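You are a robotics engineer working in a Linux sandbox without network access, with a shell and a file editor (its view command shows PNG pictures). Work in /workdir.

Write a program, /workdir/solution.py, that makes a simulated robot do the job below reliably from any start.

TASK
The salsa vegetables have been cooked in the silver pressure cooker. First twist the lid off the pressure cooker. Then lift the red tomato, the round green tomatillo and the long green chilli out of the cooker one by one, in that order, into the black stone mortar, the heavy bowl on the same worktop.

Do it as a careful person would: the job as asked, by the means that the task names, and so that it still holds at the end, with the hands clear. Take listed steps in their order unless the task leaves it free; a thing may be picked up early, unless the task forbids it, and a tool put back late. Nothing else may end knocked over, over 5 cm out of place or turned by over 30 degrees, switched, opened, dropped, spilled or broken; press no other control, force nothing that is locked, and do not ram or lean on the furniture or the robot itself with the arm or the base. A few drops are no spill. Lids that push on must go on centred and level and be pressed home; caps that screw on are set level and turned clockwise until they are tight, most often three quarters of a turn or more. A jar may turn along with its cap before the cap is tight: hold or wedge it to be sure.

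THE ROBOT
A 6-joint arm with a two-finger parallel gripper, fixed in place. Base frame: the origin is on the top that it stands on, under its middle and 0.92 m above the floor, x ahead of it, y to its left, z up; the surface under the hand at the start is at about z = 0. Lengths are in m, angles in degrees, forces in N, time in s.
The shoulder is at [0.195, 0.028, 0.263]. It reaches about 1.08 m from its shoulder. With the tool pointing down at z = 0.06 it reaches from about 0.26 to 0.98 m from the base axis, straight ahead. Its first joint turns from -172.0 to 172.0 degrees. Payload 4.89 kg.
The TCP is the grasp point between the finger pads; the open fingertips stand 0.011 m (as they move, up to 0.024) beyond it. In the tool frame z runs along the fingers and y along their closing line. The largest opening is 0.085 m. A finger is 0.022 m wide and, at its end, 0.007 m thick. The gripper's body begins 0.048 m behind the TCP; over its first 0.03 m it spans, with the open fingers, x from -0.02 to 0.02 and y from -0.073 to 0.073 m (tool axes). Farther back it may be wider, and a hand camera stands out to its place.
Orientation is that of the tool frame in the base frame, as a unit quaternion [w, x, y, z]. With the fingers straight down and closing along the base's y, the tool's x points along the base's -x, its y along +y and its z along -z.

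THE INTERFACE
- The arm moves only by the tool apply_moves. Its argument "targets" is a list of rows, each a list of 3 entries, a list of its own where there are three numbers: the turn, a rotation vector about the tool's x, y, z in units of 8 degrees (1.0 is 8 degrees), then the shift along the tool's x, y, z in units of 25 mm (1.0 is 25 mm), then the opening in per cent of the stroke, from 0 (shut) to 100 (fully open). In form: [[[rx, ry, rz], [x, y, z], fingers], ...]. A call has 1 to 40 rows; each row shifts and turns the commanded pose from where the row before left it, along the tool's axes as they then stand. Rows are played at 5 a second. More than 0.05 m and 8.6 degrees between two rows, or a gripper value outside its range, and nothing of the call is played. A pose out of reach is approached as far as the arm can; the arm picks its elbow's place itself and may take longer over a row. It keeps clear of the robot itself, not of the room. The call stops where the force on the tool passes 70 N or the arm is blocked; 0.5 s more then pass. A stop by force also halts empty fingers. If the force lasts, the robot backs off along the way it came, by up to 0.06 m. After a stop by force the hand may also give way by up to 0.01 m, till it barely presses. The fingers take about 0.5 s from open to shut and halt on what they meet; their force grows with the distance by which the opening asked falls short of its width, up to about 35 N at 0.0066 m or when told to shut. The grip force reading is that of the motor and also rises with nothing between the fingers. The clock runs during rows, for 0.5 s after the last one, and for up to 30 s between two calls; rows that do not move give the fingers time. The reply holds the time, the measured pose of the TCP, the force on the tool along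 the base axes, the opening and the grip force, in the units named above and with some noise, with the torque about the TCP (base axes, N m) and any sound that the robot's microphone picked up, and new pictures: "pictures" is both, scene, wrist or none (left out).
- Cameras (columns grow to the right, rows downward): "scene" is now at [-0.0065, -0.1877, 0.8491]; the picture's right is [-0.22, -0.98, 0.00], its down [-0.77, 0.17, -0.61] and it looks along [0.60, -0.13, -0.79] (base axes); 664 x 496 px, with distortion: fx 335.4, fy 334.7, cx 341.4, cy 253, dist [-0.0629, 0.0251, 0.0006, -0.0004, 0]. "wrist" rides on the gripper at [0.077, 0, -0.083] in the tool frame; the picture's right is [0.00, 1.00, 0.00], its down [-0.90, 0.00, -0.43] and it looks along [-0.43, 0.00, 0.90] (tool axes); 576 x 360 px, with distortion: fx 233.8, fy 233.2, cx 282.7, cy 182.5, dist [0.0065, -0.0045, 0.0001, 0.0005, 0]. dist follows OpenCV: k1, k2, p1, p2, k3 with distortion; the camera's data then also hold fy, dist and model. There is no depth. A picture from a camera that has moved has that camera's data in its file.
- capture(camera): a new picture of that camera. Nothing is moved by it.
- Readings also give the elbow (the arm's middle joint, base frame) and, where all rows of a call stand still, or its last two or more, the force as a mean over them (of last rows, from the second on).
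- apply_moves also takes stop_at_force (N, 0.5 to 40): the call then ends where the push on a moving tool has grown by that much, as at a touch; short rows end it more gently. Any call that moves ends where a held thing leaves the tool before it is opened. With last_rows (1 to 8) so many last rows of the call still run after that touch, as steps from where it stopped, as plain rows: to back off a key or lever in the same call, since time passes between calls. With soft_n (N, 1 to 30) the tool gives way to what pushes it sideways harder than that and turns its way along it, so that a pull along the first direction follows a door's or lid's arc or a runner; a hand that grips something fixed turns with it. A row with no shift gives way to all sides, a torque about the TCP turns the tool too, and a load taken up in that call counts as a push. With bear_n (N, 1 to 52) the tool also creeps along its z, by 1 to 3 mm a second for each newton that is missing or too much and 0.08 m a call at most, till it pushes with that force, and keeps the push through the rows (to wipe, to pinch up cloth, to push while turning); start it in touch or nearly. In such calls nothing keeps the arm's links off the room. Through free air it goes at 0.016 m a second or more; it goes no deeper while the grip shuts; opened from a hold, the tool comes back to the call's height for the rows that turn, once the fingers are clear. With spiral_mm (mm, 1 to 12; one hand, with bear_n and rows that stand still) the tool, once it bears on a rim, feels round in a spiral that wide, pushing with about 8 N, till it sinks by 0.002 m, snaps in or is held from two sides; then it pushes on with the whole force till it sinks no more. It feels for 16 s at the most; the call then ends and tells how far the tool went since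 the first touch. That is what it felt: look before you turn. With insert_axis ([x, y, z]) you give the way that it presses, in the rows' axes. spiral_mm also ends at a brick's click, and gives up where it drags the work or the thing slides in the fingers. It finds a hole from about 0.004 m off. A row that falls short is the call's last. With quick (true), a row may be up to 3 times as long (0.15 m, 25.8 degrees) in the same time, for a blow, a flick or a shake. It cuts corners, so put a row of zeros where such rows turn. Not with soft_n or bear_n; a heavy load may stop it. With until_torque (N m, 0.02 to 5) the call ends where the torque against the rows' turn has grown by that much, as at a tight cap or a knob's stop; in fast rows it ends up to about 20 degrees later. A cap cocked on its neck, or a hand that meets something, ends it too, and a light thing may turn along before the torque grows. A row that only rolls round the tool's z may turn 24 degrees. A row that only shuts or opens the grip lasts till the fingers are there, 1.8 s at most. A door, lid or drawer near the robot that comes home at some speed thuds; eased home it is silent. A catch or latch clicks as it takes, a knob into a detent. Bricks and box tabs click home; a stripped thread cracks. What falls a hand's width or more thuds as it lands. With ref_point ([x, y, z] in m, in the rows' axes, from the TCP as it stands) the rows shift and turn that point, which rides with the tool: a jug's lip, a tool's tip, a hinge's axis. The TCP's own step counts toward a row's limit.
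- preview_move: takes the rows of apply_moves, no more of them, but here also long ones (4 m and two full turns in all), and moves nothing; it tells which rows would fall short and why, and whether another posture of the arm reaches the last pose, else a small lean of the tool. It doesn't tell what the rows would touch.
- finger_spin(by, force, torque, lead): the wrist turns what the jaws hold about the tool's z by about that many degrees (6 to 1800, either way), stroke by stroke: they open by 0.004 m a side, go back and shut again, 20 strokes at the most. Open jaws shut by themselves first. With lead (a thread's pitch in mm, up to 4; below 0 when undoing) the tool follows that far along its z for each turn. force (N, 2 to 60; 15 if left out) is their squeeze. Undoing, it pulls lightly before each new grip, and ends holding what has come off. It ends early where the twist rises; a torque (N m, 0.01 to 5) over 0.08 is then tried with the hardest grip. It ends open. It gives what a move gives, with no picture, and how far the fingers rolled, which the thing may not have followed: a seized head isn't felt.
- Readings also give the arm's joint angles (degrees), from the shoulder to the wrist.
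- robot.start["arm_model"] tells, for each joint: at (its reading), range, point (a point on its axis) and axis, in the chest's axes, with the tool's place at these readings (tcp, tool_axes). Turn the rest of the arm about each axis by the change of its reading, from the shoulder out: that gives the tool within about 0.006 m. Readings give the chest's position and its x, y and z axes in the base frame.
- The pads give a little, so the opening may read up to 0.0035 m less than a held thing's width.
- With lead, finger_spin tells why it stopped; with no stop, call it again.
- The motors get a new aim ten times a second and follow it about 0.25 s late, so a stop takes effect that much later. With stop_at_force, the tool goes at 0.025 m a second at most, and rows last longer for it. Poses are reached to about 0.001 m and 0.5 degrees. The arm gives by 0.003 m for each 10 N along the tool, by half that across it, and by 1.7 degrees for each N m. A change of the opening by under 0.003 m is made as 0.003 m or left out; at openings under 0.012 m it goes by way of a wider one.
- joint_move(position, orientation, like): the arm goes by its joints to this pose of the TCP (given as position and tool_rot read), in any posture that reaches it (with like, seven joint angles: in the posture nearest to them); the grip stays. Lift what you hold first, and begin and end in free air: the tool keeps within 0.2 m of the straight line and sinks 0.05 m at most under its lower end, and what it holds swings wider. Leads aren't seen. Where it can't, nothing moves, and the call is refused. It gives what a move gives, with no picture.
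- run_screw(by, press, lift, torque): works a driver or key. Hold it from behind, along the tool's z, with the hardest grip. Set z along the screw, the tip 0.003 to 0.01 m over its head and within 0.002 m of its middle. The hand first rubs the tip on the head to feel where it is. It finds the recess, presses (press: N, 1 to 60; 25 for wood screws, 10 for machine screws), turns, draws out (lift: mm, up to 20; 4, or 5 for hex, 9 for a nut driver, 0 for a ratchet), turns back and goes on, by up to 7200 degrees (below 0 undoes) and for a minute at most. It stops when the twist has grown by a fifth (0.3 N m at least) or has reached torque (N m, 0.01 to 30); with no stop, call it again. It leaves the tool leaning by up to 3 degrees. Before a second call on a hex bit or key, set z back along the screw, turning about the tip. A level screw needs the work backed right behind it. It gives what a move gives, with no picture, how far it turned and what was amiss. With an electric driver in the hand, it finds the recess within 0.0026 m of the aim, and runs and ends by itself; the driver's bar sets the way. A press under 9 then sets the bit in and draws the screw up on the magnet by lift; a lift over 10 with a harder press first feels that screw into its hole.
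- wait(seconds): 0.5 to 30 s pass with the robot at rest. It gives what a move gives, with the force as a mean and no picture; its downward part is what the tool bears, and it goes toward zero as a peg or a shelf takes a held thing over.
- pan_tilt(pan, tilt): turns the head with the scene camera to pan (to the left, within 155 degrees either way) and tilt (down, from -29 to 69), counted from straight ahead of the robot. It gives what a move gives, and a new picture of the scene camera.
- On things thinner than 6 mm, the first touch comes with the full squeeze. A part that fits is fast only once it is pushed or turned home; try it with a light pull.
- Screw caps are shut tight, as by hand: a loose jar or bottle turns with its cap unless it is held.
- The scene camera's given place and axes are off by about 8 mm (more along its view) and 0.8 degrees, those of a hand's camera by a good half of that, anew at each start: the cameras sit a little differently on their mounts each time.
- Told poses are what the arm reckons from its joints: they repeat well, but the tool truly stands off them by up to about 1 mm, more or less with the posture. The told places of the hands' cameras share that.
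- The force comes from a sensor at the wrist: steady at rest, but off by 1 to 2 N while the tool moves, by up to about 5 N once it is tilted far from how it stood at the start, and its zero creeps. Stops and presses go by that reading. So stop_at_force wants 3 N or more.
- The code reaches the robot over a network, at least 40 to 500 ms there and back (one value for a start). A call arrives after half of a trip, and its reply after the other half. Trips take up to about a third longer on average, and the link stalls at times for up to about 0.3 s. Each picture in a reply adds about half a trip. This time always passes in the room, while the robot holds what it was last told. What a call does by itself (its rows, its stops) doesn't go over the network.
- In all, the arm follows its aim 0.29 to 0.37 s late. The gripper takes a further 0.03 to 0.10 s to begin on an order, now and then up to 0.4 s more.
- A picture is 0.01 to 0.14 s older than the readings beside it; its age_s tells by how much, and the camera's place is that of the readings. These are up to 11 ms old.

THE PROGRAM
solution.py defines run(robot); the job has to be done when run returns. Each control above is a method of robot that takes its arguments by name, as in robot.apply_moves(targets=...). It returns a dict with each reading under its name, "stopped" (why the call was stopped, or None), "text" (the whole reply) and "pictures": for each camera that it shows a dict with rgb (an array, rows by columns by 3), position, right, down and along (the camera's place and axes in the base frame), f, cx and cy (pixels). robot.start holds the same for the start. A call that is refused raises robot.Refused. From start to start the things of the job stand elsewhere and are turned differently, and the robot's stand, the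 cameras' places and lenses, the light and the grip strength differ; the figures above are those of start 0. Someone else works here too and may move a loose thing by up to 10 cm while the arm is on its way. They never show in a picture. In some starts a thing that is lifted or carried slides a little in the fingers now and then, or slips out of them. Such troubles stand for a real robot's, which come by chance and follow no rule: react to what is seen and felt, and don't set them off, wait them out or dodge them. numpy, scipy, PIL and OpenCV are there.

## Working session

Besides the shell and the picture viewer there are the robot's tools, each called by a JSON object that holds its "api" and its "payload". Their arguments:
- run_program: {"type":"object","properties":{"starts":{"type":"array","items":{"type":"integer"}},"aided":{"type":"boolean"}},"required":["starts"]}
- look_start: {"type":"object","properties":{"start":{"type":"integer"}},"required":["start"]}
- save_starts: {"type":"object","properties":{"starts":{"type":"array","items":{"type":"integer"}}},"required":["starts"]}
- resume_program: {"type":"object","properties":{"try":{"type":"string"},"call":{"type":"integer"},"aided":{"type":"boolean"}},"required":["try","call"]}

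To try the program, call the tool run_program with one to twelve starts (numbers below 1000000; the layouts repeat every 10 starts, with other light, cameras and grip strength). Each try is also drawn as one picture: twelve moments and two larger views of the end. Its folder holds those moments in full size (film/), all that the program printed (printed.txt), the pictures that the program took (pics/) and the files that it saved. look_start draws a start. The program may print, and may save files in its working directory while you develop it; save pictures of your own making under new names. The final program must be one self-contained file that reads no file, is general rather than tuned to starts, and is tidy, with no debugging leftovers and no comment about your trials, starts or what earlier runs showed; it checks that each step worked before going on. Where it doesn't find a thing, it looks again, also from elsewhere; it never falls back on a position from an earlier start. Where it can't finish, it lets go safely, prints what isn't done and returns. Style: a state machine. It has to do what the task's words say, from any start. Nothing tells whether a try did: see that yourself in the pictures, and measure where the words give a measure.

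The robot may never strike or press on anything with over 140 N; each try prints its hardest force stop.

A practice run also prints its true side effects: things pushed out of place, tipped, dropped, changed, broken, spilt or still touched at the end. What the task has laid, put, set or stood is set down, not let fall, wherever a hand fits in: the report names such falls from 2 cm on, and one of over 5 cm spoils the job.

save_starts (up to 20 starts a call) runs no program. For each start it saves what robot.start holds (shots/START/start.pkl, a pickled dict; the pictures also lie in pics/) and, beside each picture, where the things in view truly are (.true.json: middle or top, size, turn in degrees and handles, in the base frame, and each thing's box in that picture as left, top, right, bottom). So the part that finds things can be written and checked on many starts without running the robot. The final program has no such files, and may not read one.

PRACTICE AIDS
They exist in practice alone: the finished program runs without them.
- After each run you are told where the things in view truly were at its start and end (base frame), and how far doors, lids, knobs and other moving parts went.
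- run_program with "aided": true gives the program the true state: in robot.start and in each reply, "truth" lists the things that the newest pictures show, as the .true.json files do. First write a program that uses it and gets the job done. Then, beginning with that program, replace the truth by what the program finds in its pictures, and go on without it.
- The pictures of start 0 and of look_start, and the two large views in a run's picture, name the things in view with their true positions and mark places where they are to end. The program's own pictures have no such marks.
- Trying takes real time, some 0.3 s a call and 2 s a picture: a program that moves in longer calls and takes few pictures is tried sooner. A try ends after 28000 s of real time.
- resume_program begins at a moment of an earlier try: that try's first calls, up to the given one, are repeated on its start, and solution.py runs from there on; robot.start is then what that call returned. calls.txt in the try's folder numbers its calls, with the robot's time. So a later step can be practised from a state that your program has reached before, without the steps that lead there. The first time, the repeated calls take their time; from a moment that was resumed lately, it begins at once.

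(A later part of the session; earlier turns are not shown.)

```bash
cd /workdir; cat src/40_plan.py
```

```text
# ---------------------------------------------------------------- planning

LEANS = np.array([(pitch, roll) for pitch in range(-40, 41, 5) for roll in range(-24, 25, 3)])
LEANED_HANDS = np.array([hand_down(0.0, pitch, roll) for pitch, roll in LEANS])


@dataclass
class Grasp:
    position: np.ndarray
    rot: np.ndarray
    opening: float
    span: float


@dataclass
class Load:
    """A vegetable in the fingers: its middle in the tool frame, and how it is turned."""
    kind: Kind
    middle: np.ndarray
    by_ends: bool

    @property
    def spine(self):
        """Points along its axis in the tool frame."""
        axis = heading(90.0 * self.by_ends) * (self.kind.length - self.kind.width)
        return self.middle + np.outer([-0.5, 0.0, 0.5], axis)

    @property
    def outline(self):
        half = self.kind.width / 2
        return (self.spine[:, None] + box(-half, half, half, -half, half) * 0.8).reshape(-1, 3)

    def tcp_height(self, floor):
        return floor + self.kind.height / 2 + self.middle[2]


def plan_grasp(arm, piece, floor, obstacles, blocked):
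    """The grasp that best combines room for the hand, a deep hold and little lean.

    Poses like those in which the hand was `blocked` before are avoided.
    """
    kind, options = piece.kind, []
    if kind.length == kind.width:
        ways = [(skew, kind.width, 0.0) for skew in range(0, 180, 15)]
    else:
        ways = [(skew, kind.width + 0.00025 * abs(skew), 0.0001 * abs(skew))
                for skew in (-30, -15, 0, 15, 30)]
        if kind.length + 0.012 < STROKE:
            ways.append((90, kind.length, 0.002))
    for skew, span, drawback in ways:
        opening = min(1.15 * span + 0.010, STROKE)
        points, closed = (hand_points(width) @ LEANED_HANDS.transpose(0, 2, 1)
                          for width in (opening, span - kind.bite))
        lowest = piece.centre[2] + np.hstack([points, closed])[..., 2].min(axis=1)
        back = np.maximum((floor + 0.0005 - lowest) / -LEANED_HANDS[:, 2, 2],
                          fingertip_reach(span) - 0.014)
        shallow = np.maximum(0.010 - (fingertip_reach(span) - back), 0.0)
        for yaw in (piece.angle + skew, piece.angle + skew + 180.0):
            spin = turn(yaw * UP)
            rots = spin @ LEANED_HANDS
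            positions = piece.centre - back[:, None] * rots[:, :, 2]
            room = clearance(positions[:, None] + points @ spin.T, obstacles)
            merit = (np.minimum(room, 0.007) - 0.5 * shallow - drawback
                     - 0.00005 * np.abs(LEANS).sum(axis=1))
            for position, rot in blocked:
                angle = Rotation.from_matrix(rot.T @ rots).magnitude()
                merit -= 0.006 * np.exp(-(angle / 0.4) ** 2) * (apart(positions, position) < 0.03)
            options += [(merit[i], Grasp(positions[i], rots[i], opening, span))
                        for i in np.flatnonzero(room > -0.004)]
    options.sort(key=lambda option: -option[0])
    for _, grasp in options[:600]:
        if all(arm.reaches(level(grasp.position, z), grasp.rot)
               for z in (grasp.position[2], CARRY_Z)):
            return grasp
    raise Setback(f"there is no room to grip the {kind.name}")


def plan_rake(arm, piece, cooker, opening):
    """A pose astride a piece, leaning inwards so that the outer finger gets near the pot's wall."""
    outwards = bearing(piece.centre - cooker)
    for side in (1.0, -1.0):
        rot = hand_down(outwards + 90.0 * side, 10.0, 28.0 * side)
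        fingertip = rot @ [0.0, -side * (opening / 2 + 0.007), fingertip_reach(opening)]
        position = level(cooker + (POT_WALL[0][0] - 0.010) * heading(outwards) - fingertip,
                         POT_FLOOR + 0.002 - (hand_points(opening) @ rot[2]).min())
        if all(arm.reaches(level(position, z), rot) for z in (position[2], CARRY_Z)):
            return position, rot
    raise Setback(f"the {piece.kind.name} is out of reach")


def plan_set_down(arm, load, mortar, others, blocked):
    """The pose nearest to the load's berth in which it gets low into the mortar untouched.

    Tall things may stand beyond the mortar, so the hand may jut out over the rim only on the
    robot's side. Spots where it was `blocked` before are avoided.
    """
    away = bearing(mortar)

    def beyond(points):
        return np.maximum(MORTAR_WALL[-1][0] + 0.004 - apart(points, mortar),
                          (mortar - points) @ heading(away) - 0.02)

    obstacles = [vessel(mortar, MORTAR_WALL), beyond] + [other.obstacle for other in others]
    spots = Grid(mortar, 0.048, 0.005).flat
    spots = spots[apart(spots, mortar) < 0.048]
    berth = mortar + turn(away * UP) @ level(load.kind.berth)
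    dislike = apart(spots, berth) + sum(0.1 * (apart(spots, spot) < 0.015) for spot, _ in blocked)
    hand = hand_points(min(arm.width + 0.010, STROKE))
    rots = [rot for rot in map(hand_down, away + np.arange(-80.0, 81.0, 10.0))
            if all(arm.reaches(level(mortar, z), rot) for z in (MORTAR_FLOOR, CARRY_Z))]
    if not rots:
        raise Setback("the mortar is out of reach")
    least, pose = np.inf, None
    for height in np.arange(0.003, 0.05, 0.005):
        for rot in rots:
            hopeful = dislike + height < least
            tcps = spots[hopeful, None] + (load.tcp_height(MORTAR_FLOOR) + height) * UP
            room = np.minimum(clearance(tcps + load.spine @ rot.T, obstacles) - load.kind.width / 2,
                              clearance(tcps + hand @ rot.T, obstacles))
            cost = dislike[hopeful] + height + np.interp(room, [-0.1, 0.0, 0.004], [2, 0.004, 0])
            if cost.min(initial=np.inf) < least:
                least, pose = cost.min(), (tcps[np.argmin(cost), 0], rot)
    return pose


def plan_lid_rooms(arm, grid, bare, passable, cooker, direction):
    """Up to three places for the lid, as (place, handle direction), nearby and roomy ones first.

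    The lid must land on `bare` worktop and cross only what is `passable` on its way.
    """
    def margin(inside, spots, angle):
        bar = spots[:, None] + np.outer(np.linspace(LID_RADIUS, HANDLE_END, 6), heading(angle))
        return np.minimum(inside(spots) - LID_RADIUS, inside(bar).min(axis=1) - HANDLE_WIDTH / 2)

    landing, crossing = grid.margin(bare), grid.margin(passable)
    spots = grid.flat[::4, ::4].reshape(-1, 3)
    spots = spots[(landing(spots) > LID_RADIUS)
                  & (apart(spots, cooker) > POT_RADIUS + LID_RADIUS + 0.05)]
    options, rooms = [], []
    for swing in range(-90, 91, 15):
        spare = np.min([margin(landing, spots, direction + swing)]
                       + [margin(crossing, cooker + k * (spots - cooker), direction + k * swing)
                          for k in np.arange(0.2, 1.0, 0.1)], axis=0)
        cost = apart(spots, cooker) + 0.001 * abs(swing) - 3.0 * np.minimum(spare, 0.06)
        options += [(cost[i], spots[i], direction + swing) for i in np.flatnonzero(spare > 0.025)]
    for _, spot, angle in sorted(options, key=lambda option: option[0]):
        if (len(rooms) < 3 and all(apart(spot, other) > 0.07 for other, _ in rooms)
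                and all(arm.reaches(level(spot, z), hand_down(angle)) for z in (0.04, TRAVEL_Z))):
            rooms.append((spot, angle))
    return rooms


def plan_route(grid, bare, start, goal):
    """Two corners that keep a load over bare worktop in case it falls, and this side of `goal`."""
    def cost(first, last):
        points = np.linspace(*np.broadcast_arrays(first, last), 24)
        risk = np.clip(1.0 - inside(points) / 0.06, 0.0, 1.0) + (apart(points, BASE) < 0.32)
        return np.linalg.norm(last - first, axis=-1) * (0.1 + risk.mean(axis=0))

    inside = grid.margin(bare)
    spots = grid.flat[::10, ::10].reshape(-1, 3)
    spots = spots[(inside(spots) > 0.03) & (apart(spots, BASE) < apart(goal, BASE) - 0.2)]
    if len(spots) == 0:
        return []
    total = cost(start, spots)[:, None] + cost(spots[:, None], spots) + cost(spots, goal)
    return spots[list(np.unravel_index(np.argmin(total), total.shape))]


def pinch_pose(cooker, pot_handle, gap, roll, back=0.0):
    """The hand astride both handles, which stand `gap` apart, and leaning by `roll`."""
    angle = pot_handle + 0.6 * gap
    rot = hand_down(angle, roll=roll)
    between = cooker + PINCH_RADIUS * heading(angle) + (LID_HANDLE_Z + POT_HANDLE_Z) / 2 * UP
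    return between + (0.003 - back) * rot[:, 2], rot


def pinched_gap(roll):
    """The angle between the handles once leaning jaws have lined them up along the fingers."""
    return np.degrees((LID_HANDLE_Z - POT_HANDLE_Z) * np.tan(np.radians(roll)) / PINCH_RADIUS)
```

```bash
cd /workdir; cat src/50_job.py
```

```text
# ---------------------------------------------------------------- the job

# Wide views as (target, camera height, yaw). The yaws vary for the sake of the calibration.
SURVEY_VIEWS = [(reach * heading(angle), WIDE_VIEW, angle + swing) for reach, angle, swing in
                ((0.62, -40, -15), (0.48, -15, 45), (0.70, 12, 0), (0.50, -8, -35))]
FURTHER_VIEWS = [(reach * heading(angle), WIDE_VIEW, angle) for reach, angle in
                 ((0.78, -30.0), (0.45, -30.0), (0.60, -65.0), (0.45, 15.0), (0.65, 40.0))]

# Stands for the lid as the thing in the hand.
LID = object()


class Job:
    """The state machine: each state is a method that acts, checks and returns the next state."""

    def __init__(self, robot):
        self.robot = robot
        self.arm = Arm(robot)
        self.eye = Eye(robot, self.arm)
        self.wide_pictures = []
        self.white = self.grid = self.bare = None
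        self.cooker = self.mortar = None
        self.lid_handle = self.pot_handle = None
        self.gap_needed = RELEASE_GAP
        self.lid_pose, self.lid_rooms, self.lid_searches = None, [], 4
        self.lid_astray = self.lid_off = False
        self.held, self.full_grip = None, STRONG_GRIP
        self.blocked, self.tries = [], Counter()
        self.waiting, self.in_mortar = list(VEGETABLES), {}

    def run(self):
        state, visits = self.survey, Counter()
        try:
            while state is not None:
                step = state.__name__, len(self.waiting)
                visits[step] += 1
                if visits[step] > 14:
                    raise CannotFinish(f"the step '{step[0]}' keeps failing")
                try:
                    state = state()
                except (Setback, self.robot.Refused) as setback:
                    print(f"Setback in '{step[0]}': {setback}.")
                    state = self.withdraw
            print("Done: the lid is off and the tomato, tomatillo and chilli are in the mortar.")
        except CannotFinish as reason:
            self.let_go()
            left = ["take the lid off"] * (not self.lid_off)
            left += [f"put the {kind.name} into the mortar" for kind in self.waiting]
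            print(f"Stopped, because {reason}. Not done: {', '.join(left)}.")

    # ---- looking

    def centre_on(self, finder, name, near, other, yaw):
        """Find a vessel, from further off if need be; returns its place and a close picture."""
        views = [(near, CLOSE_VIEW, yaw), (near, WIDE_VIEW, yaw + 35.0),
                 (near, WIDE_VIEW, yaw - 35.0)] + SURVEY_VIEWS + FURTHER_VIEWS
        for target, height, facing in views:
            for _ in range(3):
                picture = self.eye.look(target, height, facing)
                centre = finder(picture, other)
                if centre is None:
                    break
                if height == CLOSE_VIEW and apart(centre, target) < 0.03:
                    return centre, picture
                target, height, facing = centre, CLOSE_VIEW, yaw
        raise CannotFinish(f"the {name} is not to be found")

    def survey(self):
        """Look over the worktop, calibrate the camera and find the cooker and the mortar."""
        self.arm.rise(TRAVEL_Z + 0.1)
        for views in [SURVEY_VIEWS] + [[view] for view in FURTHER_VIEWS]:
            self.wide_pictures += [self.eye.look(*view) for view in views]
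            mount = calibrate(self.wide_pictures)
            if mount is None:
                continue
            self.eye.mount = mount
            for picture in self.wide_pictures:
                picture.set_mount(mount)
                mortar = find_mortar(picture, None)
                if mortar is not None:
                    stone = stone_colour(picture, mortar)
                    self.mortar, self.white = mortar, stone - stone.mean()
            for picture in self.wide_pictures if self.mortar is not None else []:
                self.cooker = find_cooker(picture, self.mortar)
                if self.cooker is not None:
                    return self.map_worktop
        raise CannotFinish("the cooker and the mortar are not both to be found")

    def map_worktop(self):
        self.grid, pictures = Grid((self.cooker + self.mortar) / 2, 0.65, 0.003), self.wide_pictures
        self.bare = np.any([bare_worktop(self.grid, picture, pictures[i + 1:])
                            for i, picture in enumerate(pictures[:-1])], axis=0)
        return self.inspect_cooker

    def known_obstacles(self):
        obstacles = [drum(self.cooker, POT_RADIUS, POT_RIM),
                     drum(self.mortar, MORTAR_RADIUS, MORTAR_RIM)]
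        if self.pot_handle is not None:
            obstacles.append(handle(level(self.cooker, POT_HANDLE_Z), self.pot_handle))
        return obstacles + self.lid_obstacles()

    def lid_obstacles(self):
        if self.lid_pose is None:
            return []
        knob, rot = self.lid_pose
        return [drum(knob, LID_RADIUS, LID_EDGE - POT_RIM), drum(knob, LID_RADIUS / 2, knob[2]),
                handle(knob + (LID_HANDLE_Z - KNOB_TOP) * UP, bearing(-rot[:, 0]))]

    # ---- the lid

    def inspect_cooker(self):
        """See how far the lid is turned, and choose what to do about it."""
        yaw = (bearing(self.cooker) if self.lid_handle is None
               else (self.lid_handle + self.pot_handle) / 2)
        self.cooker, picture = self.centre_on(find_cooker, "cooker", self.cooker, self.mortar, yaw)
        if find_open_pot(picture, self.mortar) is not None:
            self.lid_off = True
            return self.fetch
        self.lid_handle, self.pot_handle = find_handles(picture, self.cooker)
        self.lid_pose = level(self.cooker, KNOB_TOP), hand_down(self.lid_handle)
        gap = self.lid_handle - self.pot_handle
        if gap >= self.gap_needed:
            return self.lift_lid if self.lid_rooms else self.find_lid_room
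        return self.pinch_handles if gap < pinched_gap(PINCH_ROLLS[-1]) - 7.0 else self.twist_lid

    def pinch_handles(self):
        """Shut the jaws on both handles and lean the hand over, which shears them apart."""
        arm, gap = self.arm, self.lid_handle - self.pot_handle
        rolls = [roll for roll in PINCH_ROLLS if pinched_gap(roll) >= gap]

        def pose(gap, roll, back=0.0):
            return pinch_pose(self.cooker, self.pot_handle, gap, roll, back)

        arm.grip = 85.0
        arm.move(*pose(gap, rolls[0], 0.15))
        arm.move(*pose(gap, rolls[0], 0.10))
        if arm.feel(pose(gap, rolls[0])[0], 8.0, step=0.005):
            raise Setback("the fingers met something before they were round the handles")
        arm.set_fingers(0.0, rows=3, pressing=True)
        if not 0.022 < arm.width < 0.055:
            raise Setback("the handles are not between the fingers")
        for _ in range(3):
            rolls = [roll for roll in rolls if roll > np.degrees(np.arccos(-arm.aim[1][2, 2])) + 1]
            stopped = arm.follow([pose(pinched_gap(roll), roll) for roll in rolls], pressing=True)
            if not stopped or "left the tool" not in stopped:
                break
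        arm.set_fingers(0.064, rows=3, pressing=True)
        arm.move(arm.aim[0] - 0.04 * arm.aim[1][:, 2], step=0.02)
        arm.move(level(arm.aim[0], TRAVEL_Z), hand_down(self.lid_handle))
        return self.inspect_cooker

    def twist_lid(self):
        """Bear on the dome with spread fingers, which holds the pot fast, and turn the lid."""
        arm = self.arm
        still_to_go = self.gap_needed + 14.0 - (self.lid_handle - self.pot_handle)
        arm.grip = 100.0
        arm.move(level(self.cooker, KNOB_TOP + 0.05), hand_down(self.lid_handle + CLEAR_OF_VALVE))
        touched = (arm.feel(level(self.cooker, ON_DOME_Z + 0.012), 5.0, step=0.005)
                   or arm.feel(level(self.cooker, ON_DOME_Z - 0.012), 4.0, step=0.002))
        if not touched or abs(arm.position[2] - ON_DOME_Z) > 0.007:
            raise Setback("the fingers did not land on the lid's dome")
        arm.follow([arm.aim] * 8, bear_n=50.0)
        position, rot = arm.aim
        arm.follow([(position, turn(angle * UP) @ rot)
                    for angle in np.arange(2.0, still_to_go + 1.0, 2.0)], bear_n=50.0)
        arm.rise(arm.position[2] + 0.04, step=0.01)
        return self.inspect_cooker

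    def find_lid_room(self):
        """Choose bare worktop for the lid, and confirm it in a fresh picture."""
        grid, bare, pictures = self.grid, self.bare, self.wide_pictures
        passable = bare | (apart(grid.flat, self.cooker) < LID_RADIUS + 0.07)
        for angle in (self.pot_handle, self.lid_handle):
            passable |= handle(self.cooker, angle)(grid.flat) < 0.045

        def rooms(bare):
            return plan_lid_rooms(self.arm, grid, bare, passable, self.cooker, self.lid_handle)

        views = [(spot + 0.05 * heading(angle), WIDE_VIEW, angle) for spot, angle in rooms(bare)]
        for view in views + SURVEY_VIEWS + FURTHER_VIEWS:
            picture = self.eye.look(*view)
            bare = bare_worktop(grid, picture, pictures)
            passable |= bare
            self.lid_rooms = rooms(bare)
            if self.lid_rooms:
                return self.inspect_cooker
            pictures.append(picture)
        raise CannotFinish("there is no room on the worktop for the lid")

    def lift_lid(self):
        """Take the lid by its knob, after a small trial lift that shows whether it is free."""
        arm, (knob, rot) = self.arm, self.lid_pose
        arm.grip = 65.0
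        arm.move(level(knob - 0.05 * rot[:, 2], CARRY_Z + 0.03), rot)
        arm.move(knob - 0.05 * rot[:, 2])
        self.reach_for("knob", knob - 0.001 * rot[:, 2])
        unloaded, seat = arm.rest()[2], arm.aim[0]
        arm.set_fingers(0.0, rows=4)
        if abs(arm.width - KNOB_WIDTH) > 0.006:
            raise Setback("the knob is not between the fingers")
        arm.move(seat + 0.009 * UP, step=0.002)
        if unloaded - arm.rest()[2] > 1.7 * LID_WEIGHT:
            arm.move(seat, step=0.002)
            self.gap_needed = self.lid_handle - self.pot_handle + 4.0
            raise Setback("the lid is still locked")
        self.held, self.full_grip = LID, arm.squeeze
        self.lid_astray, self.gap_needed = True, -np.inf
        return self.lay_lid_down

    def lay_lid_down(self):
        """Carry the lid to the first of its places; a further try takes the next one."""
        spot, angle = self.lid_rooms[0]
        self.carry(level(self.arm.aim[0], KNOB_TOP + 0.045), step=0.01)
        self.carry(level(spot, KNOB_TOP + 0.045), hand_down(angle))
        self.lid_rooms.append(self.lid_rooms.pop(0))
        self.set_down(level(spot, RESTING_KNOB), 0.025, LID_WEIGHT + 2.0)
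        self.lid_astray = False
        self.lid_pose = level(spot, RESTING_KNOB), hand_down(angle)
        return self.inspect_cooker

    def recover_lid(self):
        """See where the lid has fallen, and take it up again unless it lies on the worktop."""
        self.lid_searches -= 1
        side = bearing(self.lid_rooms[0][0] - self.cooker)
        near = self.cooker + 0.13 * heading(side)
        for first in (135.0, 110.0):
            pictures = [self.eye.look(near, CLOSE_VIEW, side + first + swing, aslant=0.15)
                        for swing in (0.0, 45.0, 90.0)]
            self.lid_pose = find_fallen_lid(pictures, near)
            if self.lid_pose is not None:
                if self.lid_pose[0][2] > RESTING_KNOB + 0.02 and self.arm.reaches(*self.lid_pose):
                    return self.lift_lid
                break
        self.lid_astray = False
        return self.inspect_cooker

    # ---- holding things

    def reach_for(self, name, goal):
        """Bring the open fingers round a thing; a touch just short of it is what it lies on."""
        arm = self.arm
        back = (arm.aim[0] - goal) / np.linalg.norm(arm.aim[0] - goal)
        if arm.feel(goal + 0.012 * back, 6.0, step=0.005) or arm.feel(goal, 4.0, step=0.002):
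            if (arm.position - goal) @ back > 0.006:
                self.blocked.append(arm.aim)
                raise Setback(f"the hand met something on its way to the {name}")
            arm.move(arm.position + 0.0025 * back)

    def check_hold(self):
        """Take up slack if the held thing has slid, and give it up if it is gone."""
        arm = self.arm
        if self.held is LID:
            holding = arm.width > KNOB_WIDTH / 2
        else:
            least = self.held.kind.firm / 2
            if arm.squeeze < least:
                arm.rest()
            for _ in range(2):
                if arm.squeeze < least:
                    arm.set_fingers(arm.grip / 100.0 * STROKE - 0.0032)
            holding = arm.squeeze >= SLACK_GRIP
        if not holding:
            self.held = None
            raise Setback("the load slipped out of the fingers")

    def carry(self, goal, rot=None, step=0.02):
        for _ in range(4):
            stopped = self.arm.follow(self.arm.line(goal, rot, step, spin=6.0))
            self.check_hold()
            if not stopped:
                return
            if "left the tool" not in stopped:
                break
        raise Setback("the load was stopped on its way")

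    def set_down(self, goal, highest, force):
        """Lower the load until it rests, at most `highest` above `goal`, and let go of it."""
        arm = self.arm
        touched = (arm.feel(goal + (highest + 0.005) * UP, force + 2.0, step=0.005)
                   or arm.feel(goal - 0.012 * UP, force, step=0.002))
        self.check_hold()
        if not touched or arm.position[2] > goal[2] + highest:
            self.blocked.append(arm.aim)
            raise Setback("the load did not come to rest where it should")
        arm.set_fingers(arm.width + 0.010)
        self.held = None
        arm.rise(arm.aim[0][2] + 0.05, step=0.008)

    def grip_gently(self, kind, span):
        """Close just so far that the vegetable pushes back.

        The jaws make no small steps, so each tighter try begins from a wider opening.
        """
        arm = self.arm
        opening = span - kind.bite * np.clip(STRONG_GRIP / self.full_grip, 1.0, 1.45)
        while opening > max(span - 0.015, 0.55 * kind.width):
            arm.set_fingers(opening)
            if arm.squeeze >= kind.firm:
                return
            opening -= 0.0010 if arm.squeeze > SLACK_GRIP else 0.0024
            arm.set_fingers(opening + 0.008)
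        raise Setback(f"the {kind.name} is not between the fingers")

    # ---- the vegetables

    def fetch(self):
        """Look into the pot for the next vegetable and lift it out."""
        kind = self.waiting[0]
        for swing in (0.0, 40.0):
            self.cooker, picture = self.centre_on(find_open_pot, "open pot", self.cooker,
                                                  self.mortar, bearing(self.cooker) + swing)
            pieces = find_pieces(picture, self.white, self.cooker, POT_WALL[0][0], POT_FLOOR)
            if kind not in pieces:
                continue
            self.tries[kind] += 1
            cramped = apart(pieces[kind].centre, self.cooker) > EASY_RADIUS
            # Every fourth try does the other thing, in case the usual one gets nowhere.
            if cramped != (self.tries[kind] % 4 == 0):
                return self.rake_inwards(pieces[kind])
            return self.pick(pieces, POT_FLOOR, [vessel(self.cooker, POT_WALL)])
        return self.search_worktop

    def rake_inwards(self, piece):
        """Run one finger down the pot's wall behind a vegetable, and draw it to the middle."""
        arm, opening = self.arm, piece.kind.width + 0.007
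        position, rot = plan_rake(arm, piece, self.cooker, opening)
        outwards = heading(bearing(piece.centre - self.cooker))
        arm.grip = 100.0 * opening / STROKE
        arm.move(level(position, CARRY_Z + 0.04), rot)
        if arm.feel(position + 0.020 * UP, 5.0, step=0.005):
            raise Setback(f"the hand met something on its way to the {piece.kind.name}")
        if arm.feel(arm.aim[0] + 0.012 * outwards, 3.0, step=0.001):
            arm.move(arm.aim[0] - 0.001 * outwards)
        arm.feel(level(arm.aim[0], position[2]), 3.0, step=0.001)
        arm.feel(arm.aim[0] - RAKE_LENGTH * outwards, 5.0, step=0.002)
        arm.rise(arm.aim[0][2] + 0.05, step=0.008)
        return self.fetch

    def search_worktop(self):
        """The next vegetable is in neither vessel: look for it on the worktop."""
        kind = self.waiting[0]
        between = [(point, CLOSE_VIEW, bearing(point))
                   for point in np.linspace(self.cooker, self.mortar, 4)]
        for target, height, yaw in between + SURVEY_VIEWS + FURTHER_VIEWS:
            pieces = find_pieces(self.eye.look(target, height, yaw), self.white, target, 0.4, 0.0)
            if kind not in pieces:
                continue
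            near = level(pieces[kind].centre)
            pieces = find_pieces(self.eye.look(near, CLOSE_VIEW, bearing(near)),
                                 self.white, near, 0.1, 0.0)
            if kind in pieces and apart(near, self.mortar) < MORTAR_RADIUS:
                return self.check_mortar
            if kind in pieces and apart(near, self.cooker) > POT_RADIUS:
                inside = self.grid.margin(self.bare)
                clutter = [lambda points: 0.004 + 0.1 * np.maximum(inside(points), -0.07)]
                return self.pick(pieces, 0.0, self.known_obstacles() + clutter)
        raise CannotFinish(f"the {kind.name} is not to be found")

    def pick(self, pieces, floor, obstacles):
        arm, kind = self.arm, self.waiting[0]
        obstacles += [piece.obstacle for piece in pieces.values() if piece.kind != kind]
        grasp = plan_grasp(arm, pieces[kind], floor, obstacles, self.blocked)
        bare = np.all([self.bare] + [gap(self.grid.flat) > 0.02 for gap in self.lid_obstacles()], 0)
        route = plan_route(self.grid, bare, level(grasp.position), self.mortar)
        arm.grip = 100.0 * grasp.opening / STROKE
        arm.move(level(grasp.position, CARRY_Z + 0.04), grasp.rot)
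        arm.move(level(grasp.position, CARRY_Z))
        self.reach_for(kind.name, grasp.position)
        self.grip_gently(kind, grasp.span)
        if kind.width + 0.004 < arm.width < kind.length - 0.0055:
            raise Setback(f"the {kind.name} sits askew in the fingers")
        self.held = Load(kind, (pieces[kind].centre - arm.position) @ arm.rot,
                         by_ends=arm.width > kind.width + 0.004)
        self.carry(arm.aim[0] + 0.03 * UP, step=0.006)
        self.carry(level(arm.aim[0], CARRY_Z))
        for corner in route:
            self.carry(level(corner, CARRY_Z), hand_down(bearing(corner)), step=0.025)
        return self.deliver

    def deliver(self):
        """Bring the vegetable over the mortar, look where there is room and lay it there."""
        arm, load = self.arm, self.held
        self.carry(level(arm.aim[0], max(CARRY_Z, arm.aim[0][2])))
        for z in (CARRY_Z, CARRY_Z, CARRY_Z + 0.1, CARRY_Z + 0.1, CARRY_Z + 0.15, CARRY_Z):
            yaw = bearing(self.mortar)
            self.carry(level(self.mortar, z) + 0.015 * heading(yaw), hand_down(yaw))
            picture = self.eye.picture()
            picture.hide(arm.position + load.outline @ arm.rot.T)
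            mortar = find_mortar(picture, self.cooker, least=0.3)
            if mortar is not None:
                shift, self.mortar = apart(mortar, self.mortar), mortar
                if shift < 0.01:
                    break
                self.in_mortar = {}
        else:
            raise Setback("the mortar is not below the hand")
        others = {**self.pieces_in_mortar(picture), **self.in_mortar}
        others.pop(load.kind, None)
        spot, rot = plan_set_down(arm, load, self.mortar, others.values(), self.blocked)
        self.carry(level(spot, CARRY_Z - 0.05), rot)
        self.set_down(level(spot, load.tcp_height(MORTAR_FLOOR)), 0.049, 3.0)
        return self.check_mortar

    def pieces_in_mortar(self, picture):
        return find_pieces(picture, self.white, self.mortar, MORTAR_RADIUS, MORTAR_FLOOR)

    def check_mortar(self):
        """See which vegetables lie in the mortar."""
        self.in_mortar = {}
        for swing in (0.0, 40.0):
            self.mortar, picture = self.centre_on(find_mortar, "mortar", self.mortar, self.cooker,
                                                  bearing(self.mortar) + swing)
            self.in_mortar.update(self.pieces_in_mortar(picture))
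            if all(kind in self.in_mortar or kind in self.waiting[1:] for kind in VEGETABLES):
                break
        self.waiting = [kind for kind in VEGETABLES if kind not in self.in_mortar]
        return self.fetch if self.waiting else None

    # ---- when something has gone wrong

    def withdraw(self):
        """Go on with a load, or get the empty hand clear and start again from looking."""
        arm = self.arm
        if self.held is not None:
            return self.lay_lid_down if self.held is LID else self.deliver
        if arm.aim[0][2] < CARRY_Z:
            if arm.squeeze > SLACK_GRIP:
                arm.set_fingers(arm.width + 0.02)
            if apart(arm.position, self.cooker) > POT_RADIUS and arm.rot[2, 2] > -0.95:
                arm.move(arm.aim[0] - 0.03 * arm.aim[1][:, 2], step=0.01)
            arm.rise(CARRY_Z, step=0.015)
        if self.cooker is None or self.mortar is None:
            return self.survey
        if self.lid_astray and self.lid_searches:
            return self.recover_lid
        return self.check_mortar if self.lid_off else self.inspect_cooker

    def let_go(self):
        """Set any load down where it is, and lift the hand clear."""
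        arm = self.arm
        try:
            if self.held is not None:
                arm.feel(level(arm.aim[0], 0.015), 3.0)
            arm.set_fingers(arm.width + 0.012)
            arm.rise(TRAVEL_Z, step=0.015)
        except (Setback, self.robot.Refused) as setback:
            print(f"The hand could not be lifted clear: {setback}.")


def run(robot):
    Job(robot).run()
```

```bash
cd /workdir; cat src/20_eye.py src/30_find.py
```

```text
# ---------------------------------------------------------------- the hand camera

class Picture:
    """One picture of the hand camera, seen through the calibrated mount."""

    def __init__(self, data, arm, mount):
        self.rgb = np.ascontiguousarray(data["rgb"])
        self.told_at = np.array(data["position"], float)
        self.told_axes = np.array([data["right"], data["down"], data["along"]], float).T
        self.matrix = np.array([[data["f"], 0.0, data["cx"]],
                                [0.0, data.get("fy", data["f"]), data["cy"]], [0.0, 0.0, 1.0]])
        self.dist = np.array(data.get("dist", np.zeros(5)), float)
        self.hand = [arm.position + part @ arm.rot.T
                     for part in finger_parts(min(arm.width, STROKE))]
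        self.colour = np.log(cv2.GaussianBlur(self.rgb.astype(np.float32), (0, 0), 0.7) + 6.0)
        self.grey = self.colour.mean(axis=2)
        self.set_mount(mount)

    def camera(self, mount):
        return (self.told_at + self.told_axes @ mount[:3],
                self.told_axes @ Rotation.from_rotvec(mount[3:]).as_matrix())

    def set_mount(self, mount):
        self.at, self.axes = self.camera(mount)
        self.clear = np.ones(self.grey.shape, np.float32)
        for part in self.hand:
            self.hide(part)

    def hide(self, solid, margin=3):
        """From now on, disregard what a convex solid covers and so many pixels round it."""
        outline = cv2.convexHull(self.project(solid).round().astype(np.int32))
        cv2.fillConvexPoly(self.clear, outline, 0.0)
        cv2.polylines(self.clear, [outline], True, 0.0, 2 * margin)

    def project(self, points):
        local = (points - self.at) @ self.axes
        depth = np.maximum(local[..., 2], 1e-3)
        x, y = np.clip(local[..., 0] / depth, -2, 2), np.clip(local[..., 1] / depth, -2, 2)
        k1, k2, p1, p2, k3 = self.dist
        r2 = x * x + y * y
        scale = 1.0 + r2 * (k1 + r2 * (k2 + r2 * k3))
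        bent = np.stack([x * scale + 2 * p1 * x * y + p2 * (r2 + 2 * x * x),
                         y * scale + 2 * p2 * x * y + p1 * (r2 + 2 * y * y)], axis=-1)
        return bent * self.matrix.diagonal()[:2] + self.matrix[:2, 2]

    def rays(self, pixels):
        """Directions in the camera's own axes."""
        flat = cv2.undistortPoints(np.asarray(pixels, float).reshape(-1, 1, 2),
                                   self.matrix, self.dist).reshape(-1, 2)
        return np.c_[flat, np.ones(len(flat))]

    def sample(self, image, points):
        """The image's values at a 2-D array of points in space; NaN where they are not seen."""
        pixels = self.project(points).astype(np.float32)
        values = cv2.remap(image, pixels, None, cv2.INTER_LINEAR)
        values[cv2.remap(self.clear, pixels, None, cv2.INTER_LINEAR) < 0.99] = np.nan
        return values

    def ring_colour(self, centre, z, inner, outer):
        """The median logarithms of red, green and blue over a level ring."""
        spokes = heading(np.arange(0.0, 360.0, 6.0))[:, None]
        points = centre + z * UP + spokes * np.linspace(inner, outer, 8)[:, None]
        values = self.sample(self.colour, points).reshape(-1, 3)
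        values = values[np.isfinite(values[:, 0])]
        return np.median(values, axis=0) if len(values) > 60 else np.full(3, np.nan)


def hit_level(origin, directions, z):
    return origin + directions * ((z - origin[2]) / directions[..., 2])[..., None]


def calibrate(pictures):
    """The camera's true mount, from the worktop's grain as seen in several pictures.

    Returns a shift and a rotation vector in one array, or None with too few matches.
    """
    sift = cv2.SIFT_create(2000, contrastThreshold=0.015, enable_precise_upscale=True)
    features = []
    for picture in pictures:
        keys, descriptors = sift.detectAndCompute(cv2.cvtColor(picture.rgb, cv2.COLOR_RGB2GRAY),
                                                  picture.clear.astype(np.uint8))
        if len(keys) > 50:
            features.append((picture, picture.rays([k.pt for k in keys]), descriptors))

    def misfit(mount, first, rays, second, other_rays):
        (at, axes), (other_at, other_axes) = first.camera(mount), second.camera(mount)
        local = (hit_level(at, rays @ axes.T, 0.0) - other_at) @ other_axes
        return (local[:, :2] / local[:, 2:] - other_rays[:, :2]) * second.matrix[0, 0]

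    pairs = []
    for (first, rays, marks), (second, other_rays, other_marks) in combinations(features, 2):
        found = cv2.BFMatcher().knnMatch(marks, other_marks, k=2)
        match = np.array([(a.queryIdx, a.trainIdx) for a, b in found
                          if a.distance < 0.8 * b.distance], int).reshape(-1, 2)
        a, b = rays[match[:, 0]], other_rays[match[:, 1]]
        near = np.linalg.norm(misfit(np.zeros(6), first, a, second, b), axis=1) < 30.0
        if near.sum() >= 30:
            flat = cv2.findHomography(a[near, :2], b[near, :2], cv2.RANSAC, 0.004)[1].ravel() > 0
            if flat.sum() >= 30:
                pairs.append((first, a[near][flat], second, b[near][flat]))
    if len(pairs) < 3:
        return None
    expected = np.array([0.02] * 3 + [0.03] * 3)
    fit = least_squares(
        lambda m: np.concatenate([misfit(m, *pair).ravel() for pair in pairs] + [m / expected]),
        np.zeros(6), loss="soft_l1", f_scale=0.5, x_scale=0.01)
    return fit.x if np.median(np.abs(fit.fun)) < 0.6 else None


class Eye:
    """Carries the hand camera to its viewpoints."""

    def __init__(self, robot, arm):
        self.robot, self.arm = robot, arm
        self.mount = np.zeros(6)

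    def picture(self):
        data = self.robot.capture(camera="wrist")["pictures"]["wrist"]
        return Picture(data, self.arm, self.mount)

    def look(self, target, height, yaw, aslant=0.0):
        """A picture with `target` clear of the fingers.

        The camera stands `aslant` behind the target as seen along `yaw`, or as near as it reaches.
        """
        self.arm.rise(TRAVEL_Z)
        self.arm.grip = 100.0
        for back in np.arange(aslant, 0.31, 0.03):
            pitch = 12.0 - np.degrees(np.arctan2(back, height - 0.1))
            for facing, away in ((yaw, yaw), (bearing(target), bearing(target))):
                rot = hand_down(facing, pitch)
                position = level(target, height) - back * heading(away) - rot @ CAMERA_AT
                if self.arm.reaches(position, rot):
                    self.arm.move(position, rot)
                    return self.picture()
        raise Setback("a viewpoint is out of reach")


# ---------------------------------------------------------------- finding things

class Grid:
    """A square of level sample points; axis 0 runs along x and axis 1 along y."""

    def __init__(self, centre, half, step):
        self.step = step
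        ticks = np.arange(-round(half / step), round(half / step) + 1) * step
        self.flat = np.stack(np.meshgrid(centre[0] + ticks, centre[1] + ticks, [0.0],
                                         indexing="ij"), axis=-1)[:, :, 0]

    def at(self, z):
        return self.flat + z * UP

    def margin(self, mask):
        """A function that tells how far inside the `mask` points lie, below zero outside it."""
        mask = np.pad(mask, 1)
        cells = ndimage.distance_transform_edt(mask) - ndimage.distance_transform_edt(~mask)

        def read(points):
            index = np.moveaxis((points - self.flat[0, 0])[..., :2] / self.step + 1.0, -1, 0)
            return ndimage.map_coordinates(cells, index, order=0, mode="nearest") * self.step
        return read


def mean_seen(values, axis=None, least=1):
    """The mean without the NaNs; NaN where fewer than `least` values are left."""
    count = np.isfinite(values).sum(axis=axis)
    return np.where(count >= least, np.nansum(values, axis=axis) / np.maximum(count, 1), np.nan)


def hue_and_depth(colour):
    """The hue and the depth of colours given as logarithms of red, green and blue."""
    red, green, blue = np.moveaxis(colour, -1, 0)
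    warm, leafy = (red - blue) * np.sqrt(0.75), green - (red + blue) / 2
    return np.degrees(np.arctan2(warm, leafy)), np.hypot(warm, leafy)


def colourless(colour):
    """Whether a colour could be a grey, whatever the cast of the light and the camera."""
    return hue_and_depth(colour)[1] < 0.65


def edge_field(colour, stretch=1.0):
    """Edges as complex numbers: at most 1 in size, at twice the angle of the colour's slope."""
    along_rows, along_columns = np.gradient(colour, axis=(0, 1))
    edges = np.nan_to_num(((along_rows + 1j * along_columns) ** 2).sum(axis=2)) * stretch ** 2
    return edges / (np.abs(edges) + 0.05 ** 2)


def circle_score(picture, grid, radius, z):
    """For each grid point, how well the edges round it follow a level circle (at most 1).

    Edges along the circle count for it and edges across it against, so that grain cancels out.
    """
    cells_per_pixel = (picture.at[2] - z) / picture.matrix[0, 0] / grid.step
    edges = edge_field(picture.sample(picture.colour, grid.at(z)), cells_per_pixel)
    size = int((radius + 0.007) / grid.step) + 1
    x, y = np.mgrid[-size:size + 1, -size:size + 1] * grid.step
    ring = np.exp(-0.5 * ((np.hypot(x, y) - radius) / 0.002) ** 2)
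    ring = ring / ring.sum() * np.exp(2j * np.arctan2(y, x))
    return sum(cv2.filter2D(part(edges), -1, part(ring), borderType=cv2.BORDER_CONSTANT)
               for part in (np.real, np.imag))


def find_circle(picture, radius, z, least, looks_right, others):
    """The centre of the clearest level circle that `looks_right` and is none of the `others`."""
    coarse = Grid(picture.at, 0.55, 0.0025)
    score = circle_score(picture, coarse, radius, z)
    peaks = ((score == ndimage.maximum_filter(score, 25)) & (score > least)
             & (apart(coarse.flat, BASE) < REACH))
    for other in others:
        if other is not None:
            peaks &= apart(coarse.flat, other) > 0.16
    for guess in coarse.flat[peaks][np.argsort(-score[peaks])]:
        if looks_right(guess):
            fine = Grid(guess, radius + 0.015, 0.001)
            near = apart(fine.flat, guess) < 0.006
            return fine.flat[near][np.argmax(circle_score(picture, fine, radius, z)[near])]
    return None


def find_lid(picture, mortar):
    """The lid where it sits on the pot: a colourless disc with a dark knob in its middle."""
    def looks_right(centre):
        knob = picture.ring_colour(centre, KNOB_TOP - 0.008, 0.0, 0.009)
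        dome = picture.ring_colour(centre, LID_EDGE + 0.015, 0.035, 0.090)
        return dome.mean() - knob.mean() > 0.45 and colourless(dome)
    return find_circle(picture, LID_RADIUS, LID_EDGE, 0.3, looks_right, [mortar])


def find_open_pot(picture, mortar):
    """The thin rim of the open pot, round a mostly colourless inside."""
    def looks_right(centre):
        return colourless(picture.ring_colour(centre, POT_RIM, 0.03, 0.09))
    return find_circle(picture, POT_RADIUS - 0.0025, POT_RIM, 0.5, looks_right, [mortar])


def find_cooker(picture, mortar):
    pot = find_open_pot(picture, mortar)
    return find_lid(picture, mortar) if pot is None else pot


def stone_colour(picture, mortar):
    return picture.ring_colour(mortar, MORTAR_RIM, 0.070, 0.096)


def find_mortar(picture, cooker, least=0.45):
    """A colourless disc that is darker than the worktop round it and is not the cooker."""
    def looks_right(centre):
        stone = stone_colour(picture, centre)
        around = picture.ring_colour(centre, MORTAR_RIM, 0.115, 0.170)
        return 0.1 < around.mean() - stone.mean() < 0.9 and colourless(stone)
    return find_circle(picture, MORTAR_RADIUS, MORTAR_RIM - 0.005, least, looks_right,
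                       [cooker, find_open_pot(picture, None)])


def find_handle(pictures, centre, angles, first, last, lean=np.zeros(3)):
    """The angle and the contrast of the darkest bar that points away from `centre`."""
    def strip(picture, offsets):
        points = (heading(angles)[:, None, None] * np.arange(first, last, 0.003)[:, None, None]
                  + heading(angles + 90.0)[:, None, None] * offsets[:, None]) @ turn(lean).T
        values = picture.sample(picture.grey, centre + points.reshape(len(angles), -1, 3))
        return mean_seen(values, axis=1, least=values.shape[1] // 6)

    beside = HANDLE_WIDTH / 2 + np.array([0.002, 0.004, 0.006, 0.008])
    upon = np.linspace(-0.45, 0.45, 11) * HANDLE_WIDTH
    contrast = np.mean([np.nan_to_num(strip(picture, np.r_[-beside, beside]) - strip(picture, upon))
                        for picture in pictures], axis=0)
    return float(angles[np.argmax(contrast)]), float(contrast.max())


def find_handles(picture, centre):
    """The directions of the lid's handle and of the pot's, which may be hidden under it."""
    upper, lower = level(centre, LID_HANDLE_Z), level(centre, POT_HANDLE_Z)
    rough, contrast = find_handle([picture], upper, np.arange(-180.0, 180.0), 0.068, 0.107)
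    if contrast < 0.4:
        raise Setback("the lid's handle is not to be seen")
    lid, _ = find_handle([picture], upper, rough + np.arange(-4.0, 4.0, 0.2), 0.068, 0.24)
    bar = box(0.06, HANDLE_END, HANDLE_WIDTH / 2, -HANDLE_THICKNESS / 2, HANDLE_THICKNESS / 2)
    picture.hide(upper + bar @ turn(lid * UP).T, margin=1)
    pot, contrast = find_handle([picture], lower, lid - np.arange(0.0, 80.0, 0.2), 0.14, 0.24)
    return lid, pot if contrast > 0.5 else lid


def dark_spots(pictures, near, count):
    """The places in space round `near` at which all pictures best show a dark, knob-sized spot."""
    grid = Grid(near, 0.28, 0.004)
    space = np.array([grid.at(z) for z in np.arange(0.035, 0.21, 0.004)])
    darkness = np.inf
    for picture in pictures:
        spots = (ndimage.gaussian_filter(picture.grey, 14.0)
                 - ndimage.gaussian_filter(picture.grey, 4.0))
        darkness = np.minimum(darkness, np.nan_to_num([picture.sample(spots, s) for s in space]))
    peaks = darkness == ndimage.maximum_filter(darkness, 9)
    return space[peaks][np.argsort(-darkness[peaks])[:count]]


def find_fallen_lid(pictures, near):
    """The top of the knob and the hand's orientation over it, however the lid lies face up.

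    Each dark spot is tried as the knob, with the rim at every lean. The lid is where the rim
    follows edges, the knob stands on a bright dome and a dark handle points away from it.
    """
    def rings(knob, leans, radius, z):
        ring = radius * heading(np.arange(0.0, 360.0, 6.0)) + (z - KNOB_MIDDLE) * UP
        return knob + ring @ turn(leans).transpose(0, 2, 1)

    def rim_score(knob, leans):
        rims, along = rings(knob, leans, LID_RADIUS, LID_EDGE - 0.003), []
        for picture, edges in zip(pictures, fields):
            course = np.angle(np.gradient(picture.project(rims), axis=1) @ [1j, 1.0])
            along.append(-(picture.sample(edges, rims) @ [1.0, 1j] * np.exp(-2j * course)).real)
        return np.nan_to_num(along).mean(axis=(0, 2))

    def dome_contrast(picture, knob, lean):
        dome, top = (np.nan_to_num(picture.sample(picture.grey, rings(knob, lean[None], *ring)))
                     for ring in ((0.045, LID_EDGE + 0.015), (0.008, KNOB_MIDDLE)))
        return np.clip(np.percentile(dome, 20) - np.median(top), -0.5, 0.8)

    fields = [ndimage.gaussian_filter(edge_field(picture.colour), 1.2) for picture in pictures]
    fields = [np.dstack([edges.real, edges.imag]).astype(np.float32) for edges in fields]
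    leans = Grid(np.zeros(3), 80.0, 4.0).flat.reshape(-1, 3)
    leans = leans[np.linalg.norm(leans, axis=1) < 82.0]
    best, pose = 1.25, None
    for spot in dark_spots(pictures, near, 20):
        guess = np.r_[1000.0 * spot, leans[np.argmax(rim_score(spot, leans)), :2]]
        fit = minimize(lambda x: -rim_score(x[:3] / 1000.0, level(x[3:])[None])[0], guess,
                       method="Nelder-Mead",
                       options={"initial_simplex": guess + 3.0 * np.eye(6, 5, -1), "xatol": 0.3})
        knob, lean = fit.x[:3] / 1000.0, level(fit.x[3:])
        axis = turn(lean) @ UP
        angle, bar = find_handle(pictures, knob + (LID_HANDLE_Z - KNOB_MIDDLE) * axis,
                                 np.arange(-180.0, 180.0, 2.0), 0.068, 0.18, lean)
        dome = np.mean([dome_contrast(picture, knob, lean) for picture in pictures])
        score = bar + dome - fit.fun
        if DEBUG: DEBUG.append(tuple(np.round([score,-fit.fun,bar,dome,len(DEBUG)-1,*np.round(fit.x)],2).tolist()))
        if score > best:
            best = score
            pose = knob + (KNOB_TOP - KNOB_MIDDLE) * axis, turn(lean) @ hand_down(angle)
    return pose


def find_pieces(picture, white, centre, radius, floor):
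    """The vegetables on a round patch at the height `floor`, as a dict by their kind."""
    grid = Grid(centre, radius, 0.001 if radius < 0.15 else 0.002)
    pieces = {}
    for kind in VEGETABLES:
        points = grid.at(floor + kind.height / 2)
        hue, depth = hue_and_depth(np.nan_to_num(picture.sample(picture.colour, points) - white))
        mask = ((hue > kind.hues[0]) & (hue < kind.hues[1]) & (depth > 0.25)
                & (apart(hit_level(picture.at, points - picture.at, floor), centre) < radius))
        mask = ndimage.binary_fill_holes(mask)
        brush = cv2.getStructuringElement(cv2.MORPH_ELLIPSE,
                                          (int(0.2 * kind.width / grid.step) * 2 + 1,) * 2)
        labels, count = ndimage.label(ndimage.binary_opening(mask, brush))
        least_misfit = 0.45
        for label in range(1, count + 1):
            blob = points[labels == label]
            spread, axes = np.linalg.eigh(np.cov(blob[:, :2].T))
            misfit = np.abs(np.log(4.0 * np.sqrt(spread) / [kind.width, kind.length])).max()
            if misfit < least_misfit:
                least_misfit, angle, middle = misfit, bearing(axes[:, 1]), blob.mean(axis=0)
                along = (blob - middle) @ heading(angle)
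                middle += (along.min() + along.max()) / 2 * heading(angle)
                pieces[kind] = Piece(kind, middle, angle)
    return pieces


def bare_worktop(grid, picture, others):
    """Where `picture` shows the worktop's colour, and the same grain as one of the `others`."""
    def smooth(values, size):
        return ndimage.gaussian_filter(values, size / grid.step)

    def grain(source):
        grey = source.sample(source.grey, grid.flat)
        seen = np.isfinite(grey)
        grey = np.where(seen, grey, mean_seen(grey))
        return (smooth(grey, 0.003) - smooth(grey, 0.010)) * seen

    own = grain(picture)
    alike = np.zeros(own.shape, bool)
    for other in map(grain, others):
        energy = (smooth(own * own, 0.012) + 2e-4) * (smooth(other * other, 0.012) + 2e-4)
        alike |= smooth(own * other, 0.012) > 0.55 * np.sqrt(energy)
    if not alike.any():
        return alike
    colour = picture.sample(picture.colour, grid.flat)
    tint = hue_and_depth(colour - np.nanmedian(colour[alike], axis=0))[1]
    return alike & (smooth(np.nan_to_num(tint, nan=1.0), 0.004) < 0.35)
```

```bash
cd /workdir; cat work/dev.py work/trace.py; cat work/fault.py; cat work/resume.py; ls; ls work | head -80
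```

```text
# ---- dev wrapper
import pickle as _pk
_tr=open('trace.txt','w')
def T(*a): print(*a,file=_tr); _tr.flush()
class Spy:
    def __init__(s, robot):
        s.r=robot; s.start=dict(robot.start); s.Refused=robot.Refused; s.log=[]; s.last=robot.start; s.truth={}; s.tag=''; s.n=0
        s.note(robot.start)
    def note(s,rep):
        if 'position' in rep: s.last=rep
        for t in rep.get('truth') or []: s.truth[t['name']]=t
        if rep.get('pictures') and 'wrist' in rep['pictures']:
            s.log.append(dict(s.last,pictures=rep['pictures'],truth=rep.get('truth'),tag=s.tag))
        return rep
    def __getattr__(s,n):
        f=getattr(s.r,n)
        def g(**k):
            rep=s.note(f(**k)); s.n+=1
            if n!='capture':
                rows=k.get('targets')
                T('     #%d %s'%(s.n,n[:5]),'rows %d g %.1f'%(len(rows),rows[-1][2]*0.85) if rows else '',{a:b for a,b in k.items() if a!='targets'} or '',
                  *[rep.get(x) for x in ('clock','position','ft_force','width','grip_force')],(rep.get('stopped') or '')[:45],rep.get('sound') or rep.get('sounds') or '')
            return rep
        return g
    def show(s,tag=''):
        l=s.last; T('  ',tag,*[l.get(k) for k in ('clock','position','ft_force','width','grip_force')])
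    def save(s): _pk.dump(s.log,open('log.pkl','wb'))

DEBUG=[]
def run(robot):
    import traceback, functools
    r=Spy(robot)
    if 'RESUME' in globals(): r.start['arm_model']=_pk.load(open('/workdir/shots/%d/start.pkl'%(int(FROM.split('start')[1])%20),'rb'))['arm_model']
    job=Job(r)
    for n in 'survey inspect_cooker pinch_handles twist_lid find_lid_room lift_lid lay_lid_down recover_lid fetch search_worktop deliver check_mortar withdraw'.split():
        def wrapit(f,n=n):
            @functools.wraps(f)
            def g():
                r.tag=n; T('>',n,r.last.get('clock'))
                out=f()
                if n=='inspect_cooker' and job.lid_handle is not None: T('   cooker',job.cooker.round(4),'lid %.1f pot %.1f gap %.1f'%(job.lid_handle,job.pot_handle,job.lid_handle-job.pot_handle))
                if n=='recover_lid' and job.lid_pose is not None: T('   lid',job.lid_pose[0].round(3),np.round(lean_and_yaw(job.lid_pose[1])[0]),round(lean_and_yaw(job.lid_pose[1])[1]),out.__name__)
                if n=='find_lid_room': T('   room',[(p.round(3).tolist(),round(a)) for p,a in job.lid_rooms])
                return out
            return g
        setattr(job,n,wrapit(getattr(job,n)))
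    g=globals()
    def spy(name,fmt):
        f=g[name]
        def w(*a):
            o=f(*a); T('   ',name,fmt(o,a)); return o
        g[name]=w
    spy('plan_grasp',lambda o,a:(a[1].kind.name,a[1].centre.round(4).tolist(),round(a[1].angle),o.position.round(4).tolist(),[np.round(x).tolist() for x in lean_and_yaw(o.rot)],o.opening,round(float(clearance(o.position+hand_points(o.opening)@o.rot.T,a[3])),4)))
    spy('plan_set_down',lambda o,a:((o[0]-a[2]).round(3).tolist(),round(lean_and_yaw(o[1])[1]),[x.kind.name for x in a[3]]))
    spy('plan_rake',lambda o,a:(a[1].kind.name,a[1].centre.round(4).tolist(),round(a[1].angle),round(float(apart(a[1].centre,a[2])),4),o[0].round(4).tolist(),[np.round(x).tolist() for x in lean_and_yaw(o[1])]))
    sd=job.set_down; ff=job.arm.feel
    def feel(*a,**k):
        o=ff(*a,**k); r.show('feel %s'%o); return o
    job.arm.feel=feel
    gg=job.grip_gently
    def grip(*k):
        o=gg(*k); r.show('grip %s'%o); return o
    job.grip_gently=grip
    if 'RESUME' in g: RESUME(job,r)
    if 'FAULT' in g: FAULT(job,r)
    try: job.run()
    finally: r.save(); _pk.dump(job.eye.mount,open('mount.pkl','wb'))


def FAULT(job,r):
    """Let go of the lid and of vegetables part-way, to practise the recovery."""
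    rng=np.random.default_rng(int(abs(r.start['position'][0]*1e4+r.start['pictures']['wrist']['f']*1e3))+SEED)
    arm=job.arm; carry=job.carry; done=set()
    def faulty(goal,rot=None,step=0.02):
        what='lid' if job.held is LID else job.held.kind.name
        d=apart(goal,arm.aim[0])
        if what in WHAT and what not in done and d>0.2 and rng.random()<WHAT[what]:
            poses=arm.line(goal,rot,step,spin=6.0)
            frac=rng.uniform(0.07,0.22)/d if what=='lid' else rng.uniform(0.05,0.95)
            k=max(1,int(frac*len(poses))); g=arm.grip
            rows=[]; p,R=arm.aim
            for i,(q,Q) in enumerate(poses[:k+3][:40]):
                rows.append([(Rotation.from_matrix(R.T@Q).as_rotvec(degrees=True)/8).tolist(),(R.T@(q-p)/0.025).tolist(),g if i<k else min(100,arm.width/0.00085+15)]); p,R=q,Q
            arm.reading=r.apply_moves(targets=rows); arm.aim=arm.position,arm.rot
            arm.grip=rows[-1][2]; arm.follow([arm.aim]*2); arm.grip=g; arm.follow([arm.aim]*3)
            print('FAULT',what,poses[k][0].round(3)); done.add(what)
            job.check_hold()
        if d>0.2: done.add(what)
        return carry(goal,rot,step)
    job.carry=faulty

def RESUME(job,r):
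    d='/workdir/runs/'+FROM
    job.eye.mount=_pk.load(open(d+'/mount.pkl','rb'))
    class A:
        def __init__(s,l):
            w,x,y,z=l['tool_rot']; s.position=np.array(l['position']); s.rot=Rotation.from_quat([x,y,z,w]).as_matrix(); s.width=l['width']
    job.wide_pictures=[Picture(l['pictures']['wrist'],A(l),job.eye.mount) for l in _pk.load(open(d+'/log.pkl','rb')) if l['tag']=='survey']
    for picture in job.wide_pictures:
        mortar=find_mortar(picture,None)
        if mortar is not None:
            stone=stone_colour(picture,mortar); job.mortar,job.white=mortar,stone-stone.mean()
    for picture in job.wide_pictures:
        if job.cooker is None: job.cooker=find_cooker(picture,job.mortar)
    job.map_worktop(); job.lid_off=True
    for k,v in SET.items(): setattr(job,k,v)
    job.survey=getattr(job,STATE)
mk.sh
pics
runs
shots
solution.py
src
start0
work
cal.py
callno.py
dev.py
e1.py
e10.py
e11.py
e12.py
e13.py
e14.py
e15.py
e16.py
e17.py
e2.py
e3.py
e4.py
e5.py
e6.py
e7.py
e8.py
e9.py
exp_grip.py
exp_lid.py
exp_look.py
fault.py
g.png
g.py
g1.png
g2.png
g3.png
g4.png
grid.py
h.py
lib.py
m1.png
m2.png
m3.png
mont.py
o.png
ov.py
ov2.py
peaks.pkl
plan_tmp.py
resume.py
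sol_dev_025.py
src_025
src_048
src_049
src_055
t1.py
t10.py
t11.py
t12.py
t13.py
t2.py
t20.py
t21.py
t22.py
t23.py
t24.py
t25.py
t26.py
t27.py
t3.py
t4.py
t5.py
t6.py
t7.py
t9.py
tags.py
tr.py
trace.py
```

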